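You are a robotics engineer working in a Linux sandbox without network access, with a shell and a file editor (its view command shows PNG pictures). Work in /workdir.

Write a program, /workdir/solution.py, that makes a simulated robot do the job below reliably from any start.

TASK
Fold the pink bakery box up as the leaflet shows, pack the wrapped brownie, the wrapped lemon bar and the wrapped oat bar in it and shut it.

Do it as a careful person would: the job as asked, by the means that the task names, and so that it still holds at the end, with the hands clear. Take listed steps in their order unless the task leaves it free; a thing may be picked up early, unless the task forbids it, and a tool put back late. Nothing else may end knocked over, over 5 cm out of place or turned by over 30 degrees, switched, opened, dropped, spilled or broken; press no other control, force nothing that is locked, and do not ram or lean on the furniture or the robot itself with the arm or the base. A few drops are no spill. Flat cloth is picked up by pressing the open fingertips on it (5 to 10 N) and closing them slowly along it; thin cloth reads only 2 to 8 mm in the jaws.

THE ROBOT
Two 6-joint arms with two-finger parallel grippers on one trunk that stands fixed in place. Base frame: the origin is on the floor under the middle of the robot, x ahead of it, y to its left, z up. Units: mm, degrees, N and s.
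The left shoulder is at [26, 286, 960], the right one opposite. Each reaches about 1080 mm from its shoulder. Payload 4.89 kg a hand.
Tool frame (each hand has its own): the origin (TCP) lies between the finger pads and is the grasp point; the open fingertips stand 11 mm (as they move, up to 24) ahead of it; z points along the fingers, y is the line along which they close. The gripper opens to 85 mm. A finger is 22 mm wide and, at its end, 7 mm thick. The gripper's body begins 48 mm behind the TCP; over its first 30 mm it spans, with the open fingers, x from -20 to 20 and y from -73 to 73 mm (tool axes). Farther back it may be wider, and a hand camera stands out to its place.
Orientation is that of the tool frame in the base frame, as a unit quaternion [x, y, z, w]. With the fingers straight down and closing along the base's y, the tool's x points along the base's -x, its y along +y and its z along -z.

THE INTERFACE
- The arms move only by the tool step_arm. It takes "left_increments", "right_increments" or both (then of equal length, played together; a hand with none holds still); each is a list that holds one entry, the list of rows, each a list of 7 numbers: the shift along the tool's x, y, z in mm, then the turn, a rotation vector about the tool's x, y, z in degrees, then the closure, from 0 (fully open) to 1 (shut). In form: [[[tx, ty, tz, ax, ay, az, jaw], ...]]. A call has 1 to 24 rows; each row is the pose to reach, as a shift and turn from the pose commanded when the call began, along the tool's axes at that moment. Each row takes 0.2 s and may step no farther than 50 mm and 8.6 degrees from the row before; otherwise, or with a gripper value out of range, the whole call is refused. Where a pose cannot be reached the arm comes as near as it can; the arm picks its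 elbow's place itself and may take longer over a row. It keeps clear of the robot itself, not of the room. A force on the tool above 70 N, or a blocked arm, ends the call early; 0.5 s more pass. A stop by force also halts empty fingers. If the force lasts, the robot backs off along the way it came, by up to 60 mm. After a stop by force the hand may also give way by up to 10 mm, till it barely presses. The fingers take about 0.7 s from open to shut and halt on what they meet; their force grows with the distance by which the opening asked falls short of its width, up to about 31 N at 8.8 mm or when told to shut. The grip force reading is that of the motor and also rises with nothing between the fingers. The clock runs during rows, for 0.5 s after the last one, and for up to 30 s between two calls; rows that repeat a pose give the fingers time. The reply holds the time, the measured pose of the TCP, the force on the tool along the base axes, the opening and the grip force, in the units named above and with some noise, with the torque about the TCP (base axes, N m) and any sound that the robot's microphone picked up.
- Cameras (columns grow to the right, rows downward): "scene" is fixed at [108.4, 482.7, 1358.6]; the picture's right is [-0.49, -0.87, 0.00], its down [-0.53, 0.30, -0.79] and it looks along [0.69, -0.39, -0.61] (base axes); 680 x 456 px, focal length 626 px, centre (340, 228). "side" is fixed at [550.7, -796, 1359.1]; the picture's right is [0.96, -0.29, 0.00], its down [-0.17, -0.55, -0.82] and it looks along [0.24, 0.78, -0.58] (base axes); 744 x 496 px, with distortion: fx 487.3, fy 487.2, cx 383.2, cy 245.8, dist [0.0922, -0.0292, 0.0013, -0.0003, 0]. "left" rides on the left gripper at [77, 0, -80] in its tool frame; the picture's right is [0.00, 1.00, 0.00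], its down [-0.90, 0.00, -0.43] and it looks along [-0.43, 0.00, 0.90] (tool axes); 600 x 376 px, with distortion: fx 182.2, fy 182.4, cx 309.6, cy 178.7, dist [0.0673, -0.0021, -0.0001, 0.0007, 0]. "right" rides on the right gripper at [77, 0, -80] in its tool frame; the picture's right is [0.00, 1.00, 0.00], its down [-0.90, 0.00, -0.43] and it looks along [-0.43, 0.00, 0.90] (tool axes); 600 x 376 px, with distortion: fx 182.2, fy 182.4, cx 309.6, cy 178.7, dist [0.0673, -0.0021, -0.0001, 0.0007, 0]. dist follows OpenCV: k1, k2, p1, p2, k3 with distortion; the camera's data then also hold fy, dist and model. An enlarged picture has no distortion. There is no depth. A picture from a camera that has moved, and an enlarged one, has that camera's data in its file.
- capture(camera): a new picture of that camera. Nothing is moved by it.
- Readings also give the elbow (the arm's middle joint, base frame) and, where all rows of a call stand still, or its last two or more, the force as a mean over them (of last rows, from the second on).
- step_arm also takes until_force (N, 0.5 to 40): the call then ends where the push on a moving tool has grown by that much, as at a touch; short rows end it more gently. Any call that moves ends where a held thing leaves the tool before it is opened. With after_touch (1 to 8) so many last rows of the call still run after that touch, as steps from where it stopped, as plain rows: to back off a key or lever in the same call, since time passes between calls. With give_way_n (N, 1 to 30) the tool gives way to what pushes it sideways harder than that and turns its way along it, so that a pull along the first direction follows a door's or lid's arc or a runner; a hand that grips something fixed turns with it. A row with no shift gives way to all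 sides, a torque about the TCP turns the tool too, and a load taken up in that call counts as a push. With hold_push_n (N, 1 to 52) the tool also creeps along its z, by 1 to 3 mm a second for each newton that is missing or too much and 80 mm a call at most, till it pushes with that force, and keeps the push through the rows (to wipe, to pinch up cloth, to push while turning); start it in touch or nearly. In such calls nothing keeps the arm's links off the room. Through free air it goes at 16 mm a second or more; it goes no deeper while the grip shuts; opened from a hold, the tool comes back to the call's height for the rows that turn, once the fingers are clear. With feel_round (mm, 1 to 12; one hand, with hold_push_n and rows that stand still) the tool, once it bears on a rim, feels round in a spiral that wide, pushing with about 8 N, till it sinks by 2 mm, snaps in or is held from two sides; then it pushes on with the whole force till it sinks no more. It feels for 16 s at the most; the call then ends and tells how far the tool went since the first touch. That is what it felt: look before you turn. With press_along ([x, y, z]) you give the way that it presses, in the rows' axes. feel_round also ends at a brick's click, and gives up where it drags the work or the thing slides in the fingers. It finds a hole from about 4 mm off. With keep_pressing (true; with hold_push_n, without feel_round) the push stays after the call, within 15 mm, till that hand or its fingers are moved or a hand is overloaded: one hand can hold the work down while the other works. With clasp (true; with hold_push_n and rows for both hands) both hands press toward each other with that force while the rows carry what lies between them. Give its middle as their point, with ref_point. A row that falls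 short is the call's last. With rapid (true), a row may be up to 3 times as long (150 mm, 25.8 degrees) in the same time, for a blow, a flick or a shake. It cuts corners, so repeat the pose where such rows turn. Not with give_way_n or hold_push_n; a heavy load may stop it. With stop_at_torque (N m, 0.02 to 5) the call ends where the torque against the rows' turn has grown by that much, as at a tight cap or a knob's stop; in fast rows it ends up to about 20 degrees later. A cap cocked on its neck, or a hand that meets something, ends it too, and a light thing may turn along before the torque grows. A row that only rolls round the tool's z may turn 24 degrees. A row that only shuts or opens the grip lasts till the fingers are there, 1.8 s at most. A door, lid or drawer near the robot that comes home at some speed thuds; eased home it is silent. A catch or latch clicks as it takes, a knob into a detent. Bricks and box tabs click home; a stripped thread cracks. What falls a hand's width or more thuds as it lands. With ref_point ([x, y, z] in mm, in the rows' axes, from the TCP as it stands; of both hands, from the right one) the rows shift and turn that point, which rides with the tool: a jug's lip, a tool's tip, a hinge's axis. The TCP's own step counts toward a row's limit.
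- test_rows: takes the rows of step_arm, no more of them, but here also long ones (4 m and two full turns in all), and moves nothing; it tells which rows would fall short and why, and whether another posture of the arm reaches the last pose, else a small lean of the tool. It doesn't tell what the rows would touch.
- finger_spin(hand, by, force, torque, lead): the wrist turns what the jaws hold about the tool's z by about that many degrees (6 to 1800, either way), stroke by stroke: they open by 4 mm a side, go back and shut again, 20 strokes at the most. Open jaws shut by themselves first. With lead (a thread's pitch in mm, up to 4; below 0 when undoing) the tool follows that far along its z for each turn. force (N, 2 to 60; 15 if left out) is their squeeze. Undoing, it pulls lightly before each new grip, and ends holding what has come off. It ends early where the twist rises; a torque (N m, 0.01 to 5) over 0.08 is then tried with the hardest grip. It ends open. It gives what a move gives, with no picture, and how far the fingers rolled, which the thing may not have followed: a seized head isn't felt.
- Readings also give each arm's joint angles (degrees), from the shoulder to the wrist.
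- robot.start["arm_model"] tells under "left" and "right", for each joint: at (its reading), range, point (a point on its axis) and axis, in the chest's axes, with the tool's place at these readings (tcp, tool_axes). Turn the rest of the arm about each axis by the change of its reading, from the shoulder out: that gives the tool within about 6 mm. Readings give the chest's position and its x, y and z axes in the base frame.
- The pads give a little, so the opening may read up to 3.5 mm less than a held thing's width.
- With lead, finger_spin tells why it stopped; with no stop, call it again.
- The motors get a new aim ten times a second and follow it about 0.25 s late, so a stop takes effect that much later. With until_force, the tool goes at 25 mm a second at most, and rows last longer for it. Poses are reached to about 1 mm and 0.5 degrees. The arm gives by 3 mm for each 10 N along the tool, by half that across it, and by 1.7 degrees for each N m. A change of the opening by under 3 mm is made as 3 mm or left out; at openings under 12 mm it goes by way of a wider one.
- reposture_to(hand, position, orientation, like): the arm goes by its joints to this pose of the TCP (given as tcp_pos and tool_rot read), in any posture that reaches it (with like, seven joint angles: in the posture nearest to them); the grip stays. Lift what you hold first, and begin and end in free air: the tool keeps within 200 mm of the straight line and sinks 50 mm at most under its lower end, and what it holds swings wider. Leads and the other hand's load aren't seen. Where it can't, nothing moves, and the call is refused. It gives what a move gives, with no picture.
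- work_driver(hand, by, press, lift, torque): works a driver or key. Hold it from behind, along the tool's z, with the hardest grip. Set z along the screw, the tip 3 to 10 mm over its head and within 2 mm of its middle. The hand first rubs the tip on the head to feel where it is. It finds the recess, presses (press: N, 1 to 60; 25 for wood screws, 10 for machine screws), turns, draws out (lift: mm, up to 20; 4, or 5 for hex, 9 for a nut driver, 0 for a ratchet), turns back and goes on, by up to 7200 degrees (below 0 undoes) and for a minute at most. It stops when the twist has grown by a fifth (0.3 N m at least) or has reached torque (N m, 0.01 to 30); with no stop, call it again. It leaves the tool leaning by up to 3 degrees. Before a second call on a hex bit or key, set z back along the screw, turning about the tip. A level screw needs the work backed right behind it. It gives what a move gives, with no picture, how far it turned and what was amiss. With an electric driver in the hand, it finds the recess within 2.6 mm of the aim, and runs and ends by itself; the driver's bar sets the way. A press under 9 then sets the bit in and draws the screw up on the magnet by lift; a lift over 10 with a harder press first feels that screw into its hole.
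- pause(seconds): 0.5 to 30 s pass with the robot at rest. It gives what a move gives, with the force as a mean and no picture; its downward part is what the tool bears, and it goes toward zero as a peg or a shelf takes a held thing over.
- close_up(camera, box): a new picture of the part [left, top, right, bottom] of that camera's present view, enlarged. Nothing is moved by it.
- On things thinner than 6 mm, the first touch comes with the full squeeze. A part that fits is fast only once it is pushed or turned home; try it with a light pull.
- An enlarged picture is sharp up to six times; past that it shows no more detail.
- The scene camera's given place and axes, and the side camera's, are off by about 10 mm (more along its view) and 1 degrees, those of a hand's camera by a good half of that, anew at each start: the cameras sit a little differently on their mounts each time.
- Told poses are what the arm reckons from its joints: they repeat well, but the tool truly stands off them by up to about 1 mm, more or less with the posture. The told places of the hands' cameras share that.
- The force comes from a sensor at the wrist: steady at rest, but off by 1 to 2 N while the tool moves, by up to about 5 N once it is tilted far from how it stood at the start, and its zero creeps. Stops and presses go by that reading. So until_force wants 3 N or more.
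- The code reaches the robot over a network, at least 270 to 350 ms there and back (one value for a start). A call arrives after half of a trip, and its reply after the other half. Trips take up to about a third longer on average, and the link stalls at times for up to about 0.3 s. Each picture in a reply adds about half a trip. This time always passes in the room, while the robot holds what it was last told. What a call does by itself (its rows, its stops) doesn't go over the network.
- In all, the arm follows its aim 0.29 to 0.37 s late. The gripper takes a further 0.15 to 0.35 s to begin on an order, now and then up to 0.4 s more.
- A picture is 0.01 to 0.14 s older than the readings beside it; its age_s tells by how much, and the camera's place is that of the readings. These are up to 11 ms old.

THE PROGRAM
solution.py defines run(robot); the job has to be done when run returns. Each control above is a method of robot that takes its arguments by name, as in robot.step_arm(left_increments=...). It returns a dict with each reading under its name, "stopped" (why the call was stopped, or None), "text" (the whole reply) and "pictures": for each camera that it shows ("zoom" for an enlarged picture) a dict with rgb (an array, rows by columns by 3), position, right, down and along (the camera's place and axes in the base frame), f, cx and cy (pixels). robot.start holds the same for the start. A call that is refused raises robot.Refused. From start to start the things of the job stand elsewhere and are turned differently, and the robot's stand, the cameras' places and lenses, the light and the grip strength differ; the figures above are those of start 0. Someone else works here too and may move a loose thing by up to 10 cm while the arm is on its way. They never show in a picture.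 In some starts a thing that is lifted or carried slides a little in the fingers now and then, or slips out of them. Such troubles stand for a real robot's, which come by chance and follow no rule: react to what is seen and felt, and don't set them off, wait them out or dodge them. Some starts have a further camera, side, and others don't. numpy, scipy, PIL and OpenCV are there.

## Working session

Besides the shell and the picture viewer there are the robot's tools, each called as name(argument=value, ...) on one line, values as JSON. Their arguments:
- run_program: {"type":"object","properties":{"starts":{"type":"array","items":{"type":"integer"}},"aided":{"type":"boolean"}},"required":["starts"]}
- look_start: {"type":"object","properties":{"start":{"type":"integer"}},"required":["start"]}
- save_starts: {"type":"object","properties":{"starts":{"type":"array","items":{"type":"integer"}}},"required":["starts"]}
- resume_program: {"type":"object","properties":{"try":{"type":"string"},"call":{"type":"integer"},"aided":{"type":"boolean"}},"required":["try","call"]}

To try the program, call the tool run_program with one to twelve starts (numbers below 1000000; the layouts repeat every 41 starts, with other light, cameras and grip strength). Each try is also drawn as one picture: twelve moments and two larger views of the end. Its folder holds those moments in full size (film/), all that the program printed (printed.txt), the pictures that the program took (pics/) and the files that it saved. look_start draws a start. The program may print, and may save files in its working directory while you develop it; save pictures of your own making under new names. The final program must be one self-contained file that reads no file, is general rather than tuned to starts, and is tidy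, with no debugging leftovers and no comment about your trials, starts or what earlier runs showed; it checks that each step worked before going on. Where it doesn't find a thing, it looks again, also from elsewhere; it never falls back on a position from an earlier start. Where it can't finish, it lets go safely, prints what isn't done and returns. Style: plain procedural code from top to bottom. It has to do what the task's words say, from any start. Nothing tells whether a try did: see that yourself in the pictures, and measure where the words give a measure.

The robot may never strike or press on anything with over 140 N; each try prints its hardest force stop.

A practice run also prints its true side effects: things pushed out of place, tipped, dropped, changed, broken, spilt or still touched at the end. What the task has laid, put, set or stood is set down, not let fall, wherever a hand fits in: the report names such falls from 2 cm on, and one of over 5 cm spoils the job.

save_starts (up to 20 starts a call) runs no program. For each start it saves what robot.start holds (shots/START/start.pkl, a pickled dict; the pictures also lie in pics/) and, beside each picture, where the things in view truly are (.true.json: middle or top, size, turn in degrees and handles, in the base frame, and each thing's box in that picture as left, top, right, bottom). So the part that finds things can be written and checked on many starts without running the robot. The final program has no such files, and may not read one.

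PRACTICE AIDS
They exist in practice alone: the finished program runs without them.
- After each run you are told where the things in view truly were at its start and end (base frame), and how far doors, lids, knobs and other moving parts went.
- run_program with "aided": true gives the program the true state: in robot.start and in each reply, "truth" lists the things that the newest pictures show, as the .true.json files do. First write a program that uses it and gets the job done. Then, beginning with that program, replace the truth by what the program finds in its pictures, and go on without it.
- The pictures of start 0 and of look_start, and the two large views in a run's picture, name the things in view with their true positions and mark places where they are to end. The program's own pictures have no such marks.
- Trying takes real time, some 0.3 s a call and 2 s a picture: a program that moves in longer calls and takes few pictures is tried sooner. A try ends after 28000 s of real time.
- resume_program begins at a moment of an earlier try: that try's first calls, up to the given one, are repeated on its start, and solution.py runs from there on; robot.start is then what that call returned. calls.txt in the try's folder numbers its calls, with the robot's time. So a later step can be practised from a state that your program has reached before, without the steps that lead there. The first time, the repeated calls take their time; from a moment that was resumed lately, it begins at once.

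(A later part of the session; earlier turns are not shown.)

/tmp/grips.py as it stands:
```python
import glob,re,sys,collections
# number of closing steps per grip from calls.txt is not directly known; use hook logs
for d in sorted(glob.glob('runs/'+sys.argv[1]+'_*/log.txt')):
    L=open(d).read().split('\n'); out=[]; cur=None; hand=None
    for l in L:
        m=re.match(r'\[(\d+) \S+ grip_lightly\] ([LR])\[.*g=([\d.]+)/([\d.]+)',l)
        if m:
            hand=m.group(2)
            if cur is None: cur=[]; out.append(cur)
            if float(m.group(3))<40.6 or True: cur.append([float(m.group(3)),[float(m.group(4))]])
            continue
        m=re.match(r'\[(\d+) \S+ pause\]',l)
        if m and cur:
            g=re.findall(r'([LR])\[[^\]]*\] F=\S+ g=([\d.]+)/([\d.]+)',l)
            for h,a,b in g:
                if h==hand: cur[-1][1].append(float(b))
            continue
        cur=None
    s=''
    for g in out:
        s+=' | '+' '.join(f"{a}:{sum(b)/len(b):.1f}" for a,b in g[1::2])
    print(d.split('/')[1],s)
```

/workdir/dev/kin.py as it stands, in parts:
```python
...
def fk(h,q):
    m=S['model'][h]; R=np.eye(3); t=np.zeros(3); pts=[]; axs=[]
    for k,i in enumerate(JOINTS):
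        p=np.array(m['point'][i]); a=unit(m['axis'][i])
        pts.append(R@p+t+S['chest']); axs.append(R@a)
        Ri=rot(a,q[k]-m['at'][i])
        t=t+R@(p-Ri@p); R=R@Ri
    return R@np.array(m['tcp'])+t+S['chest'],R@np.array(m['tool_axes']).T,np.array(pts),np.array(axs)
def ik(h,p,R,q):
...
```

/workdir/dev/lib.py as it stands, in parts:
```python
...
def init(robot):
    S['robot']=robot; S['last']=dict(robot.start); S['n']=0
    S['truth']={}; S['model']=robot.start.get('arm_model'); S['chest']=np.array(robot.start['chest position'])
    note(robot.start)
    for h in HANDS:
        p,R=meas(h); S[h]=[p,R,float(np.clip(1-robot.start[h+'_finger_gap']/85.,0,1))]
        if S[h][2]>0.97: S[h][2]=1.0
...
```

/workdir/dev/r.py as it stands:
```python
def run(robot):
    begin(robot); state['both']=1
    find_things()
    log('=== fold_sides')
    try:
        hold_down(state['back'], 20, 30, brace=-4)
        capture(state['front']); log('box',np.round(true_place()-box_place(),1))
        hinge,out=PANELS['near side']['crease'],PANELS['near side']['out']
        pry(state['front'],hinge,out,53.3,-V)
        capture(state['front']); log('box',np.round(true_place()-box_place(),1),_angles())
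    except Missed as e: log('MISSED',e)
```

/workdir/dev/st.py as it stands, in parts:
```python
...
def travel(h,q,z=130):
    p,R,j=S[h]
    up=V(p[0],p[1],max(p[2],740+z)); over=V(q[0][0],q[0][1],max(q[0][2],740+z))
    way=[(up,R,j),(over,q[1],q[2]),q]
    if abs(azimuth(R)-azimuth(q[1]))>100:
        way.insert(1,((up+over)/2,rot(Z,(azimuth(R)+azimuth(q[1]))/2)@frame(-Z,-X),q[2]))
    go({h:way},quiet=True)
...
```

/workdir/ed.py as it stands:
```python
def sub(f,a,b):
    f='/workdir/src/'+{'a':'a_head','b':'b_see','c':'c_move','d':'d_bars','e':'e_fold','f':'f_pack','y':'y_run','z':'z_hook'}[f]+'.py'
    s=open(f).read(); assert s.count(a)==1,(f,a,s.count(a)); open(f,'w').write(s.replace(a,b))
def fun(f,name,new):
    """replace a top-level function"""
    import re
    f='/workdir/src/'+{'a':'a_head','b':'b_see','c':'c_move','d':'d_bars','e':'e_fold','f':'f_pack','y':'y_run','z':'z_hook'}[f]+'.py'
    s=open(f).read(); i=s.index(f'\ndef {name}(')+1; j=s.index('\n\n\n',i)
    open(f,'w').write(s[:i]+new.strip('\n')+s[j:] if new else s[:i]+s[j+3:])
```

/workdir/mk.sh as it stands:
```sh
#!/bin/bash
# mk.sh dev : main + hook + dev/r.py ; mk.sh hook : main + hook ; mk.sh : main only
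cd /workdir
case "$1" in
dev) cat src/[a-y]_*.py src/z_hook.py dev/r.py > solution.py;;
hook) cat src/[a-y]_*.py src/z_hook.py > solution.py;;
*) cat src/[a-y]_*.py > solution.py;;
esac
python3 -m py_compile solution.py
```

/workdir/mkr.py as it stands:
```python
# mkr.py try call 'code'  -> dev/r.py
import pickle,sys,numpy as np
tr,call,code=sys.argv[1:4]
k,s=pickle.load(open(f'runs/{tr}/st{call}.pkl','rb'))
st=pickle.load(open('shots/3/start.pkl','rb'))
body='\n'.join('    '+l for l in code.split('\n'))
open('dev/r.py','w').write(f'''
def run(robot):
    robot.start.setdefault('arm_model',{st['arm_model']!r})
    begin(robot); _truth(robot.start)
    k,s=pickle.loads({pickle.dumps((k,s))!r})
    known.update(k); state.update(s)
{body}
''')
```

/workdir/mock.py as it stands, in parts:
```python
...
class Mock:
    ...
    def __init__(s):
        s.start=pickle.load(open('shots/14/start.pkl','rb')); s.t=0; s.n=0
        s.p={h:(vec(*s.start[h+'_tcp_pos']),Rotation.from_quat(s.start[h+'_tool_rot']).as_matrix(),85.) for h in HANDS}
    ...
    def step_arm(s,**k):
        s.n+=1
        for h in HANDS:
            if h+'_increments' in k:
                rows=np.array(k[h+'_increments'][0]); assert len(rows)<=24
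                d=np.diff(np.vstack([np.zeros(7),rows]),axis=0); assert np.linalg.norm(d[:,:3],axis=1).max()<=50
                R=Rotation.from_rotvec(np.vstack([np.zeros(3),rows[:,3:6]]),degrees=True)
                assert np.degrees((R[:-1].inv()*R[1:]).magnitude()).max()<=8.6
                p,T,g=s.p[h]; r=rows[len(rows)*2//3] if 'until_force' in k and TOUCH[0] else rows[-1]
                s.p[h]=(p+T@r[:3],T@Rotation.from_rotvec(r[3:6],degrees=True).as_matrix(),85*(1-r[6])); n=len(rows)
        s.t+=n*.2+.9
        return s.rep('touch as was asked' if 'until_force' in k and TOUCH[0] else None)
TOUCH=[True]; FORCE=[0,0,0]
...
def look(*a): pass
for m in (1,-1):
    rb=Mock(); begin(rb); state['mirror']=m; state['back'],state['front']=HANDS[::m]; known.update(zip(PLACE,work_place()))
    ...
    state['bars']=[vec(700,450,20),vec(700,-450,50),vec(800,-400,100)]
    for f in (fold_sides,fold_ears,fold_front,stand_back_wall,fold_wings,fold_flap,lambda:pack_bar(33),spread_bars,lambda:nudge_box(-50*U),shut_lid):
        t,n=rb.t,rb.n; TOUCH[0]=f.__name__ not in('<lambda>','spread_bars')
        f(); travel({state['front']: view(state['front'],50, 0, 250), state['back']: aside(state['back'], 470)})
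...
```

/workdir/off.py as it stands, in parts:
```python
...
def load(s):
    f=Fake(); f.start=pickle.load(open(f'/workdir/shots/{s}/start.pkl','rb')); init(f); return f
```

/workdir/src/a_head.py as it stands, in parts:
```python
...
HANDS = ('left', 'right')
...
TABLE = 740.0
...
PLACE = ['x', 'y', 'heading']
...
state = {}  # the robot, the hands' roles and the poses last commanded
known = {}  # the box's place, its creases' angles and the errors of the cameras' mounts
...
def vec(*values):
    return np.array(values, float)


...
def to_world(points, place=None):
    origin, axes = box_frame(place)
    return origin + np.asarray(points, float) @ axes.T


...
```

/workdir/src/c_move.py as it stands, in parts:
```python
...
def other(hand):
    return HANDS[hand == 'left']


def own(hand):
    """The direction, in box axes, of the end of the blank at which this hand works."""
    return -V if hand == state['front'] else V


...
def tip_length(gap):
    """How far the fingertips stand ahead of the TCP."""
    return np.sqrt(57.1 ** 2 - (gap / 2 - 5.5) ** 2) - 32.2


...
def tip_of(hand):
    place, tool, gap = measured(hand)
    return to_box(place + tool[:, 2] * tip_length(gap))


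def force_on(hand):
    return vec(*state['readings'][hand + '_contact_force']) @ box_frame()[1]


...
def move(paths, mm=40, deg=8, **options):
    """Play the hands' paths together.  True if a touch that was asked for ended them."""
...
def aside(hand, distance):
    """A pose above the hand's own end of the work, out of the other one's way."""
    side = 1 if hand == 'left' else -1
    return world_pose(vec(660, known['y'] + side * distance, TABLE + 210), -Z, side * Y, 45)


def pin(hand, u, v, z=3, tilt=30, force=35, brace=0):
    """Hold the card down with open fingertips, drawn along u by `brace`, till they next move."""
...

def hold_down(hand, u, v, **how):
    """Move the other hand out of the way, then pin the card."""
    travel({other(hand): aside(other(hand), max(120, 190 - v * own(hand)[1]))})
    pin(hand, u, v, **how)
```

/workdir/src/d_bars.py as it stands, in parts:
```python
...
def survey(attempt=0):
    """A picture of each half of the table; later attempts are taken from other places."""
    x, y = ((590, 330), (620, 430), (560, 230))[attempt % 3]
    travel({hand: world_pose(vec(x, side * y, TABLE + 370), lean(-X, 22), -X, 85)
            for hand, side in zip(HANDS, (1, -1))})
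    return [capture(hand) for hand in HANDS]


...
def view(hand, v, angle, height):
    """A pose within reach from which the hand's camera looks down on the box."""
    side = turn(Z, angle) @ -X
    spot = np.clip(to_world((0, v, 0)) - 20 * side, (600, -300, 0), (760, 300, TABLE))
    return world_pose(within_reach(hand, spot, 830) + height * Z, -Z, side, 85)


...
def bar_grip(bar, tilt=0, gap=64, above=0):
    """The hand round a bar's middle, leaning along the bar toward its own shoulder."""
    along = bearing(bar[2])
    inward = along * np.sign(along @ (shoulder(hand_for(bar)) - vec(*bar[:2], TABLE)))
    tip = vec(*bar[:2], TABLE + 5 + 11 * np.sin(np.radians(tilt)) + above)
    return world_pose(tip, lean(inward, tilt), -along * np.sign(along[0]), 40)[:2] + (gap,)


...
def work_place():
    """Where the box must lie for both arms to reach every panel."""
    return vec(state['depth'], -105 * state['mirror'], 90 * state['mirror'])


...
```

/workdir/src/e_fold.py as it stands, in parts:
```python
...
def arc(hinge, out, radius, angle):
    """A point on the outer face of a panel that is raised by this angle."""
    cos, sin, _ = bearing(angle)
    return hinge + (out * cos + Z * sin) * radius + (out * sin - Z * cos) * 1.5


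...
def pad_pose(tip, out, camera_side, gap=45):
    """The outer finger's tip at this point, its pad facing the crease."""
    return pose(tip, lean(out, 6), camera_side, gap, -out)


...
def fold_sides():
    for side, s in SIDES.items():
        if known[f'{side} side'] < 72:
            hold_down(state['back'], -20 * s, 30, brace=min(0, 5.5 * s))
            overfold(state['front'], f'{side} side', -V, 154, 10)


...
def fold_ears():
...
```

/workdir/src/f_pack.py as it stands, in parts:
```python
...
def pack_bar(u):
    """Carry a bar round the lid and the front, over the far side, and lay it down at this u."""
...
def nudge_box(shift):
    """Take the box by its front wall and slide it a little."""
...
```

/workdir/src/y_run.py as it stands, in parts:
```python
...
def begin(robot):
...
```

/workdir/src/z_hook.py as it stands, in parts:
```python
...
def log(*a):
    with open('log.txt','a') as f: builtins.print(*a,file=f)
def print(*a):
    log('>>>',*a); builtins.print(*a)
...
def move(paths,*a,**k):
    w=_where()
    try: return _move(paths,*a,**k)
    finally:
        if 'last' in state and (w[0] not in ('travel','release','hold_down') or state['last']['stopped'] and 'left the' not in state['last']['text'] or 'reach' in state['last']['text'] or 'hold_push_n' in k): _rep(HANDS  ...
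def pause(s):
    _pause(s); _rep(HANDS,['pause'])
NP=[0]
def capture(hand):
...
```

```bash
cd /workdir && cat > clear.py <<'E'
import sys,re
s=open('mock.py').read(); exec(s[:s.index('for m in (1,-1)')])
START=pickle.load(open('shots/14/start.pkl','rb')); CH=vec(*START['chest position'])
J=[0,1,3,4,5,6]
def fk(hand,q):
    m=START['arm_model'][hand]; R=np.eye(3); t=np.zeros(3); P=[]; A=[]
    for i,j in enumerate(J):
        p=R@vec(*m['point'][j])+t; a=R@vec(*m['axis'][j]); a/=np.linalg.norm(a)
        P.append(p+CH); A.append(a)
        r=Rotation.from_rotvec(a*np.radians(q[i]-m['at'][j])).as_matrix()
        R=r@R; t=r@(t-p)+p
    return R@vec(*m['tcp'])+t+CH, R@np.array(m['tool_axes']).T, P, A
Q={h:np.array([START['arm_model'][h]['at'][j] for j in J],float) for h in HANDS}
def ik(hand,p,T):
    q=Q[hand].copy()
    for _ in range(12):
        a,B,P,A=fk(hand,q); e=np.r_[p-a,200*Rotation.from_matrix(T@B.T).as_rotvec()]
        if np.abs(e).max()<.5: break
        M=np.array([np.r_[np.cross(x,a-y),200*x] for x,y in zip(A,P)]).T
        q+=np.degrees(np.clip(np.linalg.solve(M.T@M+25*np.eye(6),M.T@e),-.3,.3))
    Q[hand]=q; return P,A
def balls(hand,p,T,g):
    P,A=ik(hand,p,T); o=[]
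    def cap(a,b,r,n):
        for x in np.linspace(a,b,max(2,int(np.linalg.norm(b-a)/(r*.6))+1)): o.append((*x,r,n))
    L=lambda *v:p+T@vec(*v)
    for sg in (1,-1):
        cap(L(0,sg*(g/2+3),tip_length(g)-6),L(0,sg*(g/2+8),-25),9,0); cap(L(0,sg*(g/2+12),-30),L(0,sg*(g/4+35),-65),15,0)
    cap(L(0,0,-85),L(0,0,-142),39,1); cap(L(77,-12,-88),L(77,12,-88),24,2)
    w3=L(0,0,-242); cap(L(0,0,-142),L(0,0,-262),41,3); cap(w3,P[4]-(w3-P[4])*.2,42,4); cap(P[4],P[3],42,5); cap(P[3],P[2],48,6)
    return np.array(o)
NAMES='finger body cam w3 w2 w1 fore'.split()
def dist(rb,pp):
    a,b=(balls(h,*pp[h]) for h in HANDS)
    d=np.linalg.norm(a[:,None,:3]-b[None,:,:3],axis=2)-a[:,None,3]-b[None,:,3]
    i,j=np.unravel_index(d.argmin(),d.shape); n=[NAMES[int(a[i,4])],NAMES[int(b[j,4])]][::state['mirror']]
    return d.min(),'back:%s front:%s'%tuple(n)
OUT=[]
class M2(Mock):
    def step_arm(s,**k):
        hs=[h for h in HANDS if h+'_increments' in k]; n=len(k[hs[0]+'_increments'][0]); best=(1e9,)
        if 'until_force' in k and TOUCH[0]: n=n*2//3+1
        for i in range(n):
            pp=dict(s.p)
            for h in hs:
                r=np.array(k[h+'_increments'][0][i]); p,T,g=s.p[h]
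                pp[h]=(p+T@r[:3],T@Rotation.from_rotvec(r[3:6],degrees=True).as_matrix(),85*(1-r[6]))
            d=dist(s,pp); best=min(best,(d[0],d[1],i+1,n))
        f=sys._getframe(1); w=[]
        while f and f.f_code.co_name!='<module>':
            w.append(f.f_code.co_name); f=f.f_back
        OUT.append((best,'<'.join(x for x in w if x not in('move','<lambda>')),'+'.join('back' if h==state['back'] else 'front' for h in hs)))
        return super().step_arm(**k)
def hover_over(bar,hand): travel({hand:bar_grip(bar,0,85,115)}); travel({hand:bar_grip(bar,0,85,40)},TABLE+60)
def is_brownie(*a): return False
def holds_bar(*a): return True
def capture(*a): pass
def search_crease(*a): pass
def pry(hand, hinge, out, length, camera_side, load=6, end=50):
    at = lambda tip: pad_pose(tip, out, camera_side); edge = hinge + out * length - 1.5 * Z
    travel({hand: at(edge + 8 * out + 8 * Z)}); move({hand:[at(edge)]+[at(arc(hinge,out,length-load,a)) for a in (0,25,end)]},mm=10)
def look(*a,n=1):
    for v,height in ((50, 250), (0, 340), (120, 300))[:n]:
        travel({state['front']: view(state['front'],v, 0, height), state['back']: aside(state['back'], 470)})
def calib():
    for hand in HANDS:
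        for v, angle in ((150, -75), (50, 0), (-30, 75)):
            travel({hand: view(hand, v, angle * state['mirror'], 250), other(hand): aside(other(hand), 520)})
X0,NL,LIM=float(sys.argv[1]),int(sys.argv[2]),float(sys.argv[3]); m=int(sys.argv[4]) if len(sys.argv)>4 else 1
rb=M2(); begin(rb); state['mirror']=m; state['back'],state['front']=HANDS[::m]; state['depth']=X0; known.update(zip(PLACE,work_place()))
state['bars']=[vec(700,450,20),vec(700,-450,50),vec(800,-400,100)]
def surv(): survey(0)
for f in (surv,calib,slide_box,fold_sides,fold_ears,fold_front,stand_back_wall,fold_wings,fold_flap,lambda:pack_bar(33),lambda:pack_bar(-33),spread_bars,lambda:pack_bar(0),lambda:nudge_box(-0*U),shut_lid):
    TOUCH[0]=f.__name__ not in('<lambda>','spread_bars'); f(); look(n=NL)
for b,w,h in OUT:
    if b[0]<LIM: print(f'{b[0]:5.0f} {b[1]} row {b[2]}/{b[3]} moves:{h} {w}')
E
python3 clear.py 705 1 35; echo ---; python3 clear.py 661 1 5
```

```text
   30 back:body front:cam row 2/2 moves:front twist_ear<fold_ears
   30 back:body front:cam row 1/13 moves:front twist_ear<fold_ears
   -5 back:finger front:finger row 11/12 moves:back travel<hold_down<shut_lid
   -5 back:finger front:finger row 1/18 moves:front travel<pin<hold_down<shut_lid
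---
  -28 back:body front:finger row 11/12 moves:back travel<hold_down<shut_lid
  -28 back:body front:finger row 1/18 moves:front travel<pin<hold_down<shut_lid
```

```bash
cd /workdir && cat > /tmp/e.py <<'E'
from ed import *
fun('c','hold_down','''def hold_down(hand, u, v, **how):
    """Move the other hand clear of this one's whole way, then pin the card."""
    nearest = min(v * own(hand)[1], tip_of(hand) @ own(hand))
    travel({other(hand): aside(other(hand), max(120, 200 - nearest))})
    pin(hand, u, v, **how)
''')
s=open('clear.py').read()
s=s.replace("for f in (surv,","""def ears_again():
    known.update({'near back ear':0,'far back ear':0}); fold_ears()
def ears_again2():
    known.update({'near front ear':0}); fold_ears()
def sides_again():
    known.update({'far side':30}); fold_sides()
def surv1(): survey(1)
def surv2(): survey(2)
def surv012(): survey(0); survey(1); survey(2); nudge_box(0*U)
def fallen(v,u=160):
    def fell():
        survey(0); state['bars']=[vec(*to_world((u,v,0))[:2],40)]; pack_bar(33)
    return fell
for f in (surv,""").replace("fold_ears,fold_front,","sides_again,fold_ears,ears_again,ears_again2,fold_front,fold_front,slide_box,").replace("spread_bars,lambda:pack_bar(0)","spread_bars,lambda:pack_bar(0),surv1,surv2,surv012,fallen(-100),fallen(0),fallen(90),fallen(130),fallen(250),fallen(-180,0)").replace("('<lambda>','spread_bars')","('<lambda>','spread_bars','fell','surv012')")
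s=s.replace("x for x in w if x not in('move','<lambda>')","x for x in w if x not in('move','<lambda>')")
open('clear.py','w').write(s)
E
PYTHONPATH=/workdir python3 /tmp/e.py && sed -i 's/max(120, 200 - nearest)/max(120, 190 - nearest)/' src/c_move.py && tail -8 src/c_move.py && (for a in "705 1 40 1" "705 3 40 -1" "660 2 40 1" "735 3 40 1" "660 1 40 -1"; do (python3 clear.py $a > "/tmp/cl_${a// /_}.txt" 2>&1 &) ; done; sleep 100; tail -n 14 /tmp/cl_*.txt)
```

```text
def hold_down(hand, u, v, **how):
    """Move the other hand clear of this one's whole way, then pin the card."""
    nearest = min(v * own(hand)[1], tip_of(hand) @ own(hand))
    travel({other(hand): aside(other(hand), max(120, 190 - nearest))})
    pin(hand, u, v, **how)


==> /tmp/cl_660_1_40_-1.txt <==
   36 back:body front:cam row 24/24 moves:front twist_ear<fold_ears
   30 back:body front:cam row 2/2 moves:front twist_ear<fold_ears
   30 back:body front:cam row 1/13 moves:front twist_ear<fold_ears
   37 back:finger front:finger row 4/6 moves:front shut_lid
   39 back:finger front:finger row 1/9 moves:front shut_lid

==> /tmp/cl_660_2_40_1.txt <==
   36 back:body front:cam row 24/24 moves:front twist_ear<fold_ears
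   30 back:body front:cam row 2/2 moves:front twist_ear<fold_ears
   30 back:body front:cam row 1/13 moves:front twist_ear<fold_ears
   37 back:finger front:finger row 4/6 moves:front shut_lid
   39 back:finger front:finger row 1/9 moves:front shut_lid

==> /tmp/cl_705_1_40_1.txt <==
   36 back:body front:cam row 24/24 moves:front twist_ear<fold_ears
   30 back:body front:cam row 2/2 moves:front twist_ear<fold_ears
   30 back:body front:cam row 1/13 moves:front twist_ear<fold_ears
   39 back:finger front:finger row 4/18 moves:back+front travel<look
   39 back:finger front:finger row 4/18 moves:back+front travel<look
   37 back:finger front:finger row 4/6 moves:front shut_lid
   39 back:finger front:finger row 1/9 moves:front shut_lid

==> /tmp/cl_705_3_40_-1.txt <==
   36 back:body front:cam row 24/24 moves:front twist_ear<fold_ears
   30 back:body front:cam row 2/2 moves:front twist_ear<fold_ears
   30 back:body front:cam row 1/13 moves:front twist_ear<fold_ears
   39 back:finger front:finger row 4/18 moves:front+back travel<look
   39 back:finger front:finger row 4/18 moves:front+back travel<look
   37 back:finger front:finger row 4/6 moves:front shut_lid
   39 back:finger front:finger row 1/9 moves:front shut_lid

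==> /tmp/cl_735_3_40_1.txt <==
   36 back:body front:cam row 24/24 moves:front twist_ear<fold_ears
   30 back:body front:cam row 2/2 moves:front twist_ear<fold_ears
   30 back:body front:cam row 1/13 moves:front twist_ear<fold_ears
   34 back:finger front:finger row 4/18 moves:back+front travel<look
   34 back:finger front:finger row 4/18 moves:back+front travel<look
   37 back:finger front:finger row 4/6 moves:front shut_lid
   39 back:finger front:finger row 1/9 moves:front shut_lid
```

```bash
cd /workdir && python3 - <<'E'
s=open('src/z_hook.py').read()
s=s.replace("""    finally:
        if 'last' in state and (w[0]""","""    finally:
        if 'last' in state and w[0]=='travel':
            F={h:np.round(force_on(h),1).tolist() for h in HANDS if h not in state['pressing'] and np.linalg.norm(force_on(h))>4.5}
            if F: log('BUMP',state['robot']._n,w,F)
        if 'last' in state and (w[0]""")
open('src/z_hook.py','w').write(s)
E
grep -c BUMP src/z_hook.py; ./mk.sh hook
```

```text
1
```

run_program(starts=[246,244,242])

```text
start 246: the program ran to its end; ended at 989 s after 365 calls; force stops 0; side effects: none; picture: runs/062_start246/film.png
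truly, at the start (base frame, mm): pink bakery box middle [765.0, -92.0, 741.0], turned 25.0 degrees; wrapped brownie middle [887.0, -337.0, 749.0], turned 168.0 degrees; pink bakery box inside top [764.0, -91.0, 743.0], turned 25.0 degrees; wrapped lemon bar middle [777.0, -425.0, 749.0], turned 30.0 degrees; wrapped oat bar middle [877.0, 420.0, 749.0], turned -9.0 degrees; pink bakery box left lid wing middle [571.0, 65.0, 741.0], turned to 0.0 degrees (shut 90.0, open 0.0); pink bakery box left front ear middle [706.0, -244.0, 741.0], turned to -0.0 degrees (shut 90.0, open 0.0); pink bakery box lid flap middle [626.0, 202.0, 741.0], turned to 0.0 degrees (shut 90.0, open 0.0); pink bakery box lid middle [670.0, 108.0, 741.0], turned to 0.0 degrees (shut 90.0, open 0.0); pink bakery box left side middle [658.0, -142.0, 741.0], turned to 0.0 degrees (shut 90.0, open 0.0); pink bakery box left back ear middle [610.0, -41.0, 741.0], turned to 0.0 degrees (shut 90.0, open 0.0); pink bakery box back wall middle [716.0, 10.0, 741.0], turned to -0.0 degrees (shut 90.0, open 0.0); pink bakery box right lid wing middle [766.0, 157.0, 741.0], turned to 0.0 degrees (shut 90.0, open 0.0); pink bakery box wall top middle [826.0, -222.0, 741.0], turned to -0.0 degrees (shut 90.0, open 0.0); pink bakery box inner wall middle [838.0, -248.0, 741.0], turned to -0.0 degrees (shut 90.0, open 0.0); pink bakery box front wall middle [813.0, -195.0, 741.0], turned to -0.0 degrees (shut 90.0, open 0.0)
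truly, at the end (base frame, mm): pink bakery box middle [713.0, -113.0, 741.0], turned 1.0 degrees; wrapped brownie middle [659.0, -117.0, 752.0], turned -88.0 degrees; pink bakery box inside top [713.0, -111.0, 743.0], turned 1.0 degrees; wrapped lemon bar middle [772.0, -111.0, 752.0], turned 90.0 degrees; wrapped oat bar middle [716.0, -117.0, 752.0], turned -88.0 degrees; pink bakery box lid middle [713.0, -106.0, 791.0], turned to 94.3 degrees (shut 90.0, open 0.0); pink bakery box back wall middle [712.0, -25.0, 768.0], turned to 87.8 degrees (shut 90.0, open 0.0); pink bakery box right back ear middle [774.0, -28.0, 768.0], turned to 89.5 degrees (shut 90.0, open 0.0); pink bakery box right lid wing middle [799.0, -107.0, 771.0], turned to 94.2 degrees (shut 90.0, open 0.0); pink bakery box wall top middle [715.0, -196.0, 794.0], turned to 93.6 degrees (shut 90.0, open 0.0); pink bakery box right side middle [805.0, -111.0, 768.0], turned to 89.7 degrees (shut 90.0, open 0.0); pink bakery box left back ear middle [649.0, -31.0, 768.0], turned to 89.5 degrees (shut 90.0, open 0.0); pink bakery box left lid wing middle [628.0, -110.0, 771.0], turned to 95.1 degrees (shut 90.0, open 0.0); pink bakery box left side middle [622.0, -115.0, 768.0], turned to 89.8 degrees (shut 90.0, open 0.0); pink bakery box lid flap middle [715.0, -188.0, 766.0], turned to 85.4 degrees (shut 90.0, open 0.0); pink bakery box inner wall middle [715.0, -193.0, 768.0], turned to 85.6 degrees (shut 90.0, open 0.0)
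truly, parts that move: pink bakery box left lid wing turns from 90 (shut) to 0 (open) degrees: 0 at the start, 0 to 160.1 on the way, 95.1 at the end; pink bakery box left front ear turns from 90 (shut) to 0 (open) degrees: -0 at the start, -27.9 to 145.7 on the way, 89.6 at the end; pink bakery box lid flap turns from 90 (shut) to 0 (open) degrees: 0 at the start, 0 to 103.5 on the way, 85.4 at the end; pink bakery box lid turns from 90 (shut) to 0 (open) degrees: 0 at the start, -1 to 94.3 on the way, 94.3 at the end; pink bakery box left side turns from 90 (shut) to 0 (open) degrees: 0 at the start, 0 to 146.7 on the way, 89.8 at the end; pink bakery box left back ear turns from 90 (shut) to 0 (open) degrees: 0 at the start, -27.9 to 146.2 on the way, 89.5 at the end; pink bakery box back wall turns from 90 (shut) to 0 (open) degrees: -0 at the start, -0.3 to 90.5 on the way, 87.8 at the end; pink bakery box right lid wing turns from 90 (shut) to 0 (open) degrees: 0 at the start, 0 to 158.6 on the way, 94.2 at the end
The box is folded, packed and shut.

start 244: the program ran to its end; ended at 1170 s after 447 calls; force stops 0; side effects: none; picture: runs/062_start244/film.png
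truly, at the start (base frame, mm): pink bakery box middle [688.0, -14.0, 741.0], turned -6.0 degrees; wrapped brownie middle [663.0, -330.0, 749.0], turned 109.0 degrees; pink bakery box inside top [688.0, -12.0, 743.0], turned -6.0 degrees; wrapped lemon bar middle [811.0, -389.0, 749.0], turned 17.0 degrees; wrapped oat bar middle [835.0, 448.0, 749.0], turned -147.0 degrees; pink bakery box left lid wing middle [607.0, 222.0, 741.0], turned to 0.0 degrees (shut 90.0, open 0.0); pink bakery box left back ear middle [584.0, 112.0, 741.0], turned to 0.0 degrees (shut 90.0, open 0.0); pink bakery box inner wall middle [669.0, -185.0, 741.0], turned to -0.0 degrees (shut 90.0, open 0.0); pink bakery box lid middle [713.0, 206.0, 741.0], turned to 0.0 degrees (shut 90.0, open 0.0); pink bakery box back wall middle [701.0, 99.0, 741.0], turned to -0.0 degrees (shut 90.0, open 0.0); pink bakery box left side middle [571.0, 0.0, 741.0], turned to 0.0 degrees (shut 90.0, open 0.0); pink bakery box left front ear middle [558.0, -112.0, 741.0], turned to -0.0 degrees (shut 90.0, open 0.0); pink bakery box wall top middle [672.0, -156.0, 741.0], turned to -0.0 degrees (shut 90.0, open 0.0); pink bakery box lid flap middle [725.0, 309.0, 741.0], turned to 0.0 degrees (shut 90.0, open 0.0); pink bakery box front wall middle [675.0, -126.0, 741.0], turned to -0.0 degrees (shut 90.0, open 0.0); pink bakery box right lid wing middle [821.0, 197.0, 741.0], turned to 0.0 degrees (shut 90.0, open 0.0)
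truly, at the end (base frame, mm): pink bakery box middle [683.0, -97.0, 741.0], turned -1.0 degrees; wrapped brownie middle [741.0, -98.0, 752.0], turned 88.0 degrees; pink bakery box inside top [683.0, -96.0, 743.0], turned -1.0 degrees; wrapped lemon bar middle [627.0, -98.0, 752.0], turned 90.0 degrees; wrapped oat bar middle [684.0, -99.0, 752.0], turned 89.0 degrees; pink bakery box lid middle [683.0, -90.0, 791.0], turned to 94.6 degrees (shut 90.0, open 0.0); pink bakery box back wall middle [684.0, -10.0, 768.0], turned to 87.8 degrees (shut 90.0, open 0.0); pink bakery box right back ear middle [746.0, -15.0, 768.0], turned to 89.5 degrees (shut 90.0, open 0.0); pink bakery box right lid wing middle [768.0, -94.0, 770.0], turned to 93.4 degrees (shut 90.0, open 0.0); pink bakery box wall top middle [681.0, -181.0, 794.0], turned to 92.0 degrees (shut 90.0, open 0.0); pink bakery box right side middle [774.0, -99.0, 768.0], turned to 89.9 degrees (shut 90.0, open 0.0); pink bakery box left back ear middle [622.0, -13.0, 768.0], turned to 89.5 degrees (shut 90.0, open 0.0); pink bakery box left lid wing middle [597.0, -91.0, 770.0], turned to 93.1 degrees (shut 90.0, open 0.0); pink bakery box left side middle [591.0, -95.0, 768.0], turned to 89.7 degrees (shut 90.0, open 0.0); pink bakery box lid flap middle [681.0, -172.0, 766.0], turned to 85.2 degrees (shut 90.0, open 0.0); pink bakery box inner wall middle [681.0, -177.0, 768.0], turned to 87.3 degrees (shut 90.0, open 0.0)
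truly, parts that move: pink bakery box left lid wing turns from 90 (shut) to 0 (open) degrees: 0 at the start, 0 to 157.6 on the way, 93.1 at the end; pink bakery box left back ear turns from 90 (shut) to 0 (open) degrees: 0 at the start, -27.9 to 145.9 on the way, 89.5 at the end; pink bakery box inner wall turns from 90 (shut) to 0 (open) degrees: -0 at the start, -0.1 to 109.4 on the way, 87.3 at the end; pink bakery box lid turns from 90 (shut) to 0 (open) degrees: 0 at the start, -1 to 94.6 on the way, 94.6 at the end; pink bakery box back wall turns from 90 (shut) to 0 (open) degrees: -0 at the start, -1.1 to 90.5 on the way, 87.8 at the end; pink bakery box left side turns from 90 (shut) to 0 (open) degrees: 0 at the start, 0 to 146.6 on the way, 89.7 at the end; pink bakery box left front ear turns from 90 (shut) to 0 (open) degrees: -0 at the start, -27.9 to 146.6 on the way, 89.6 at the end; pink bakery box wall top turns from 90 (shut) to 0 (open) degrees: -0 at the start, -0 to 95.8 on the way, 92 at the end
a bar slipped out of the fingers.
a bar slipped out of the fingers.
The box is folded, packed and shut.

start 242: the program ran to its end; ended at 933 s after 346 calls; force stops 0; side effects: none; picture: runs/062_start242/film.png
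truly, at the start (base frame, mm): pink bakery box middle [709.0, 116.0, 741.0], turned 148.0 degrees; wrapped brownie middle [825.0, -340.0, 749.0], turned -18.0 degrees; pink bakery box inside top [708.0, 115.0, 743.0], turned 148.0 degrees; wrapped lemon bar middle [689.0, -460.0, 749.0], turned 49.0 degrees; wrapped oat bar middle [713.0, 408.0, 749.0], turned -156.0 degrees; pink bakery box right front ear middle [668.0, 274.0, 741.0], turned to -0.0 degrees (shut 90.0, open 0.0); pink bakery box right side middle [609.0, 178.0, 741.0], turned to 0.0 degrees (shut 90.0, open 0.0); pink bakery box front wall middle [769.0, 213.0, 741.0], turned to -0.0 degrees (shut 90.0, open 0.0); pink bakery box wall top middle [785.0, 238.0, 741.0], turned to -0.0 degrees (shut 90.0, open 0.0); pink bakery box inner wall middle [800.0, 263.0, 741.0], turned to -0.0 degrees (shut 90.0, open 0.0); pink bakery box right back ear middle [550.0, 83.0, 741.0], turned to 0.0 degrees (shut 90.0, open 0.0); pink bakery box back wall middle [650.0, 20.0, 741.0], turned to -0.0 degrees (shut 90.0, open 0.0); pink bakery box left front ear middle [869.0, 150.0, 741.0], turned to -0.0 degrees (shut 90.0, open 0.0); pink bakery box left side middle [810.0, 54.0, 741.0], turned to -0.0 degrees (shut 90.0, open 0.0); pink bakery box left back ear middle [751.0, -41.0, 741.0], turned to 0.0 degrees (shut 90.0, open 0.0); pink bakery box left lid wing middle [683.0, -131.0, 741.0], turned to 0.0 degrees (shut 90.0, open 0.0)
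truly, at the end (base frame, mm): pink bakery box middle [705.0, 102.0, 741.0], turned 180.0 degrees; wrapped brownie middle [763.0, 101.0, 752.0], turned 91.0 degrees; pink bakery box inside top [705.0, 101.0, 743.0], turned 180.0 degrees; wrapped lemon bar middle [705.0, 103.0, 752.0], turned 90.0 degrees; wrapped oat bar middle [649.0, 104.0, 752.0], turned 89.0 degrees; pink bakery box lid middle [705.0, 95.0, 791.0], turned to 94.5 degrees (shut 90.0, open 0.0); pink bakery box back wall middle [705.0, 15.0, 768.0], turned to 87.8 degrees (shut 90.0, open 0.0); pink bakery box left lid wing middle [790.0, 98.0, 771.0], turned to 95.8 degrees (shut 90.0, open 0.0); pink bakery box wall top middle [705.0, 186.0, 794.0], turned to 92.6 degrees (shut 90.0, open 0.0); pink bakery box left side middle [796.0, 102.0, 768.0], turned to 89.7 degrees (shut 90.0, open 0.0); pink bakery box right back ear middle [642.0, 19.0, 768.0], turned to 89.5 degrees (shut 90.0, open 0.0); pink bakery box right lid wing middle [620.0, 98.0, 771.0], turned to 96.5 degrees (shut 90.0, open 0.0); pink bakery box right side middle [613.0, 102.0, 768.0], turned to 89.7 degrees (shut 90.0, open 0.0); pink bakery box lid flap middle [705.0, 177.0, 766.0], turned to 85.3 degrees (shut 90.0, open 0.0); pink bakery box inner wall middle [705.0, 182.0, 768.0], turned to 86.6 degrees (shut 90.0, open 0.0); pink bakery box front wall middle [705.0, 189.0, 768.0], turned to 89.5 degrees (shut 90.0, open 0.0)
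truly, parts that move: pink bakery box right front ear turns from 90 (shut) to 0 (open) degrees: -0 at the start, -27.9 to 145.2 on the way, 89.6 at the end; pink bakery box right side turns from 90 (shut) to 0 (open) degrees: 0 at the start, 0 to 146.7 on the way, 89.7 at the end; pink bakery box front wall turns from 90 (shut) to 0 (open) degrees: -0 at the start, -0 to 91 on the way, 89.5 at the end; pink bakery box wall top turns from 90 (shut) to 0 (open) degrees: -0 at the start, -0 to 94.1 on the way, 92.6 at the end; pink bakery box inner wall turns from 90 (shut) to 0 (open) degrees: -0 at the start, -0 to 121.2 on the way, 86.6 at the end; pink bakery box right back ear turns from 90 (shut) to 0 (open) degrees: 0 at the start, -27.9 to 145.2 on the way, 89.5 at the end; pink bakery box back wall turns from 90 (shut) to 0 (open) degrees: -0 at the start, -1 to 90.5 on the way, 87.8 at the end; pink bakery box left front ear turns from 90 (shut) to 0 (open) degrees: -0 at the start, -21.1 to 144 on the way, 89.6 at the end
The box is folded, packed and shut.
```

```bash
cd /workdir && grep -H BUMP runs/062_*/log.txt | cut -c1-150; python3 /tmp/grips.py 062; grep -n -E "holds|true bars|>>>|nudge|carry" runs/062_start244/log.txt | cut -c1-190 | tail -42; grep -E "=== shut" runs/062_*/log.txt
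```

```text
062_start242  | 40.2:0.6 39.8:1.7 | 37.4:1.2 | 39.8:1.2
062_start244  | 37.4:1.6 | 40.0:0.5 39.6:2.2 | 37.4:1.1 37.1:2.0 | 37.4:1.3 | 37.4:1.1 37.1:1.7 | 40.0:0.6 39.6:2.0
062_start246  | 37.7:1.2 | 37.7:1.3 | 39.5:1.3 | 39.5:1.3
19:holds True
20:true bars {}
21:[34 74s carry] R[16.8,-396.2,46.4] F=[1.0,-0.2,-0.5] g=37.4/1.1  
22:holds True
23:true bars {}
194:holds True
195:true bars {}
196:[288 792s carry] R[-32.6,-0.1,49.6] F=[0.1,-0.9,-0.2] g=39.6/2.6  
197:holds True
198:true bars {}
219:holds True
220:true bars {}
221:[318 855s carry] R[33.0,0.4,49.3] F=[0.5,-0.9,0.5] g=36.4/0.1  
222:holds False
223:true bars {}
224:>>> a bar slipped out of the fingers.
243:holds True
244:true bars {}
245:[346 917s carry] R[33.4,0.2,49.7] F=[0.3,-0.4,0.6] g=37.1/0.0  
246:holds False
247:true bars {}
248:>>> a bar slipped out of the fingers.
255:[356 946s nudge_box] R[0.7,-83.5,35.7] F=[0.4,-0.5,0.5] g=34.6/0.1  
256:[357 949s nudge_box] R[-18.7,-83.7,35.6] F=[1.8,-0.6,0.0] g=9.7/41.2  
257:[358 952s nudge_box] R[-18.7,-83.8,96.4] F=[0.5,0.0,0.0] g=34.6/0.0  
278:holds True
279:true bars {}
280:[386 1005s carry] R[33.4,0.1,49.0] F=[0.2,-0.4,0.2] g=37.1/1.8  
281:holds True
282:true bars {}
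304:holds True
305:true bars {}
306:[418 1083s carry] L[-0.4,-0.3,48.7] F=[-0.0,0.4,-0.8] g=39.6/1.7  
307:holds True
308:true bars {}
333:>>> The box is folded, packed and shut.
runs/062_start242/log.txt:=== shut_lid at call 323 t=860
runs/062_start244/log.txt:=== shut_lid at call 425 t=1095
runs/062_start246/log.txt:=== shut_lid at call 344 t=917
```

```bash
cd /workdir && python3 mkr.py 062_start246 344 "for h in HANDS:
    state[h]=(None,None,gap_of(h)); state[h]=measured(h)
known.update(x=661,y=-112)
look(['back wall'])
fold(shut_lid,['lid'],stand(80,'lid'))
print('done', known['lid'])" && ./mk.sh dev
```

```text
(no output)
```

resume_program(try="060_start246", call=369)

```text
start 246: the program ran to its end; ended at 1090 s after 26 calls; force stops 0; side effects: none; picture: runs/063_start246/film.png
truly, at the start (base frame, mm): pink bakery box middle [765.0, -92.0, 741.0], turned 25.0 degrees; wrapped brownie middle [887.0, -337.0, 749.0], turned 168.0 degrees; pink bakery box inside top [764.0, -91.0, 743.0], turned 25.0 degrees; wrapped lemon bar middle [777.0, -425.0, 749.0], turned 30.0 degrees; wrapped oat bar middle [877.0, 420.0, 749.0], turned -9.0 degrees; pink bakery box left lid wing middle [571.0, 65.0, 741.0], turned to 0.0 degrees (shut 90.0, open 0.0); pink bakery box left front ear middle [706.0, -244.0, 741.0], turned to -0.0 degrees (shut 90.0, open 0.0); pink bakery box lid flap middle [626.0, 202.0, 741.0], turned to 0.0 degrees (shut 90.0, open 0.0); pink bakery box lid middle [670.0, 108.0, 741.0], turned to 0.0 degrees (shut 90.0, open 0.0); pink bakery box left side middle [658.0, -142.0, 741.0], turned to 0.0 degrees (shut 90.0, open 0.0); pink bakery box left back ear middle [610.0, -41.0, 741.0], turned to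 0.0 degrees (shut 90.0, open 0.0); pink bakery box back wall middle [716.0, 10.0, 741.0], turned to -0.0 degrees (shut 90.0, open 0.0); pink bakery box right lid wing middle [766.0, 157.0, 741.0], turned to 0.0 degrees (shut 90.0, open 0.0); pink bakery box wall top middle [826.0, -222.0, 741.0], turned to -0.0 degrees (shut 90.0, open 0.0); pink bakery box inner wall middle [838.0, -248.0, 741.0], turned to -0.0 degrees (shut 90.0, open 0.0); pink bakery box front wall middle [813.0, -195.0, 741.0], turned to -0.0 degrees (shut 90.0, open 0.0)
truly, at the end (base frame, mm): pink bakery box middle [661.0, -113.0, 741.0], turned 0.0 degrees; wrapped brownie middle [608.0, -111.0, 752.0], turned -89.0 degrees; pink bakery box inside top [661.0, -111.0, 743.0], turned 0.0 degrees; wrapped lemon bar middle [719.0, -111.0, 752.0], turned 89.0 degrees; wrapped oat bar middle [664.0, -113.0, 752.0], turned -90.0 degrees; pink bakery box lid middle [661.0, -106.0, 792.0], turned to 93.9 degrees (shut 90.0, open 0.0); pink bakery box back wall middle [661.0, -25.0, 768.0], turned to 87.7 degrees (shut 90.0, open 0.0); pink bakery box right back ear middle [723.0, -30.0, 768.0], turned to 89.5 degrees (shut 90.0, open 0.0); pink bakery box right lid wing middle [747.0, -109.0, 771.0], turned to 93.2 degrees (shut 90.0, open 0.0); pink bakery box wall top middle [661.0, -197.0, 794.0], turned to 91.1 degrees (shut 90.0, open 0.0); pink bakery box right side middle [753.0, -113.0, 768.0], turned to 89.6 degrees (shut 90.0, open 0.0); pink bakery box left back ear middle [599.0, -30.0, 768.0], turned to 89.5 degrees (shut 90.0, open 0.0); pink bakery box left lid wing middle [576.0, -109.0, 771.0], turned to 94.7 degrees (shut 90.0, open 0.0); pink bakery box left side middle [569.0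, -113.0, 768.0], turned to 89.6 degrees (shut 90.0, open 0.0); pink bakery box lid flap middle [661.0, -188.0, 768.0], turned to 85.9 degrees (shut 90.0, open 0.0); pink bakery box inner wall middle [661.0, -193.0, 768.0], turned to 88.1 degrees (shut 90.0, open 0.0)
truly, parts that move: pink bakery box left lid wing turns from 90 (shut) to 0 (open) degrees: 0 at the start, 0 to 159.3 on the way, 94.7 at the end; pink bakery box left front ear turns from 90 (shut) to 0 (open) degrees: -0 at the start, -27.9 to 146.5 on the way, 89.6 at the end; pink bakery box lid flap turns from 90 (shut) to 0 (open) degrees: 0 at the start, 0 to 101.2 on the way, 85.9 at the end; pink bakery box lid turns from 90 (shut) to 0 (open) degrees: 0 at the start, -1 to 93.9 on the way, 93.9 at the end; pink bakery box left side turns from 90 (shut) to 0 (open) degrees: 0 at the start, 0 to 146.3 on the way, 89.6 at the end; pink bakery box left back ear turns from 90 (shut) to 0 (open) degrees: 0 at the start, -27.9 to 145.3 on the way, 89.5 at the end; pink bakery box back wall turns from 90 (shut) to 0 (open) degrees: -0 at the start, -1.5 to 90.5 on the way, 87.7 at the end; pink bakery box right lid wing turns from 90 (shut) to 0 (open) degrees: 0 at the start, 0 to 156.7 on the way, 93.2 at the end
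done 92
```

```bash
cd /workdir && ./mk.sh && cp solution.py good_064.py && diff solution.py good_060.py; grep -c "DEV HOOK" solution.py; awk 'length>99' solution.py | wc -l
```

```text
540,542c540,541
<     """Move the other hand clear of this one's whole way, then pin the card."""
<     nearest = min(v * own(hand)[1], tip_of(hand) @ own(hand))
<     travel({other(hand): aside(other(hand), max(120, 190 - nearest))})
---
>     """Move the other hand out of the way, then pin the card."""
>     travel({other(hand): aside(other(hand), max(120, 190 - v * own(hand)[1]))})
0
0
```

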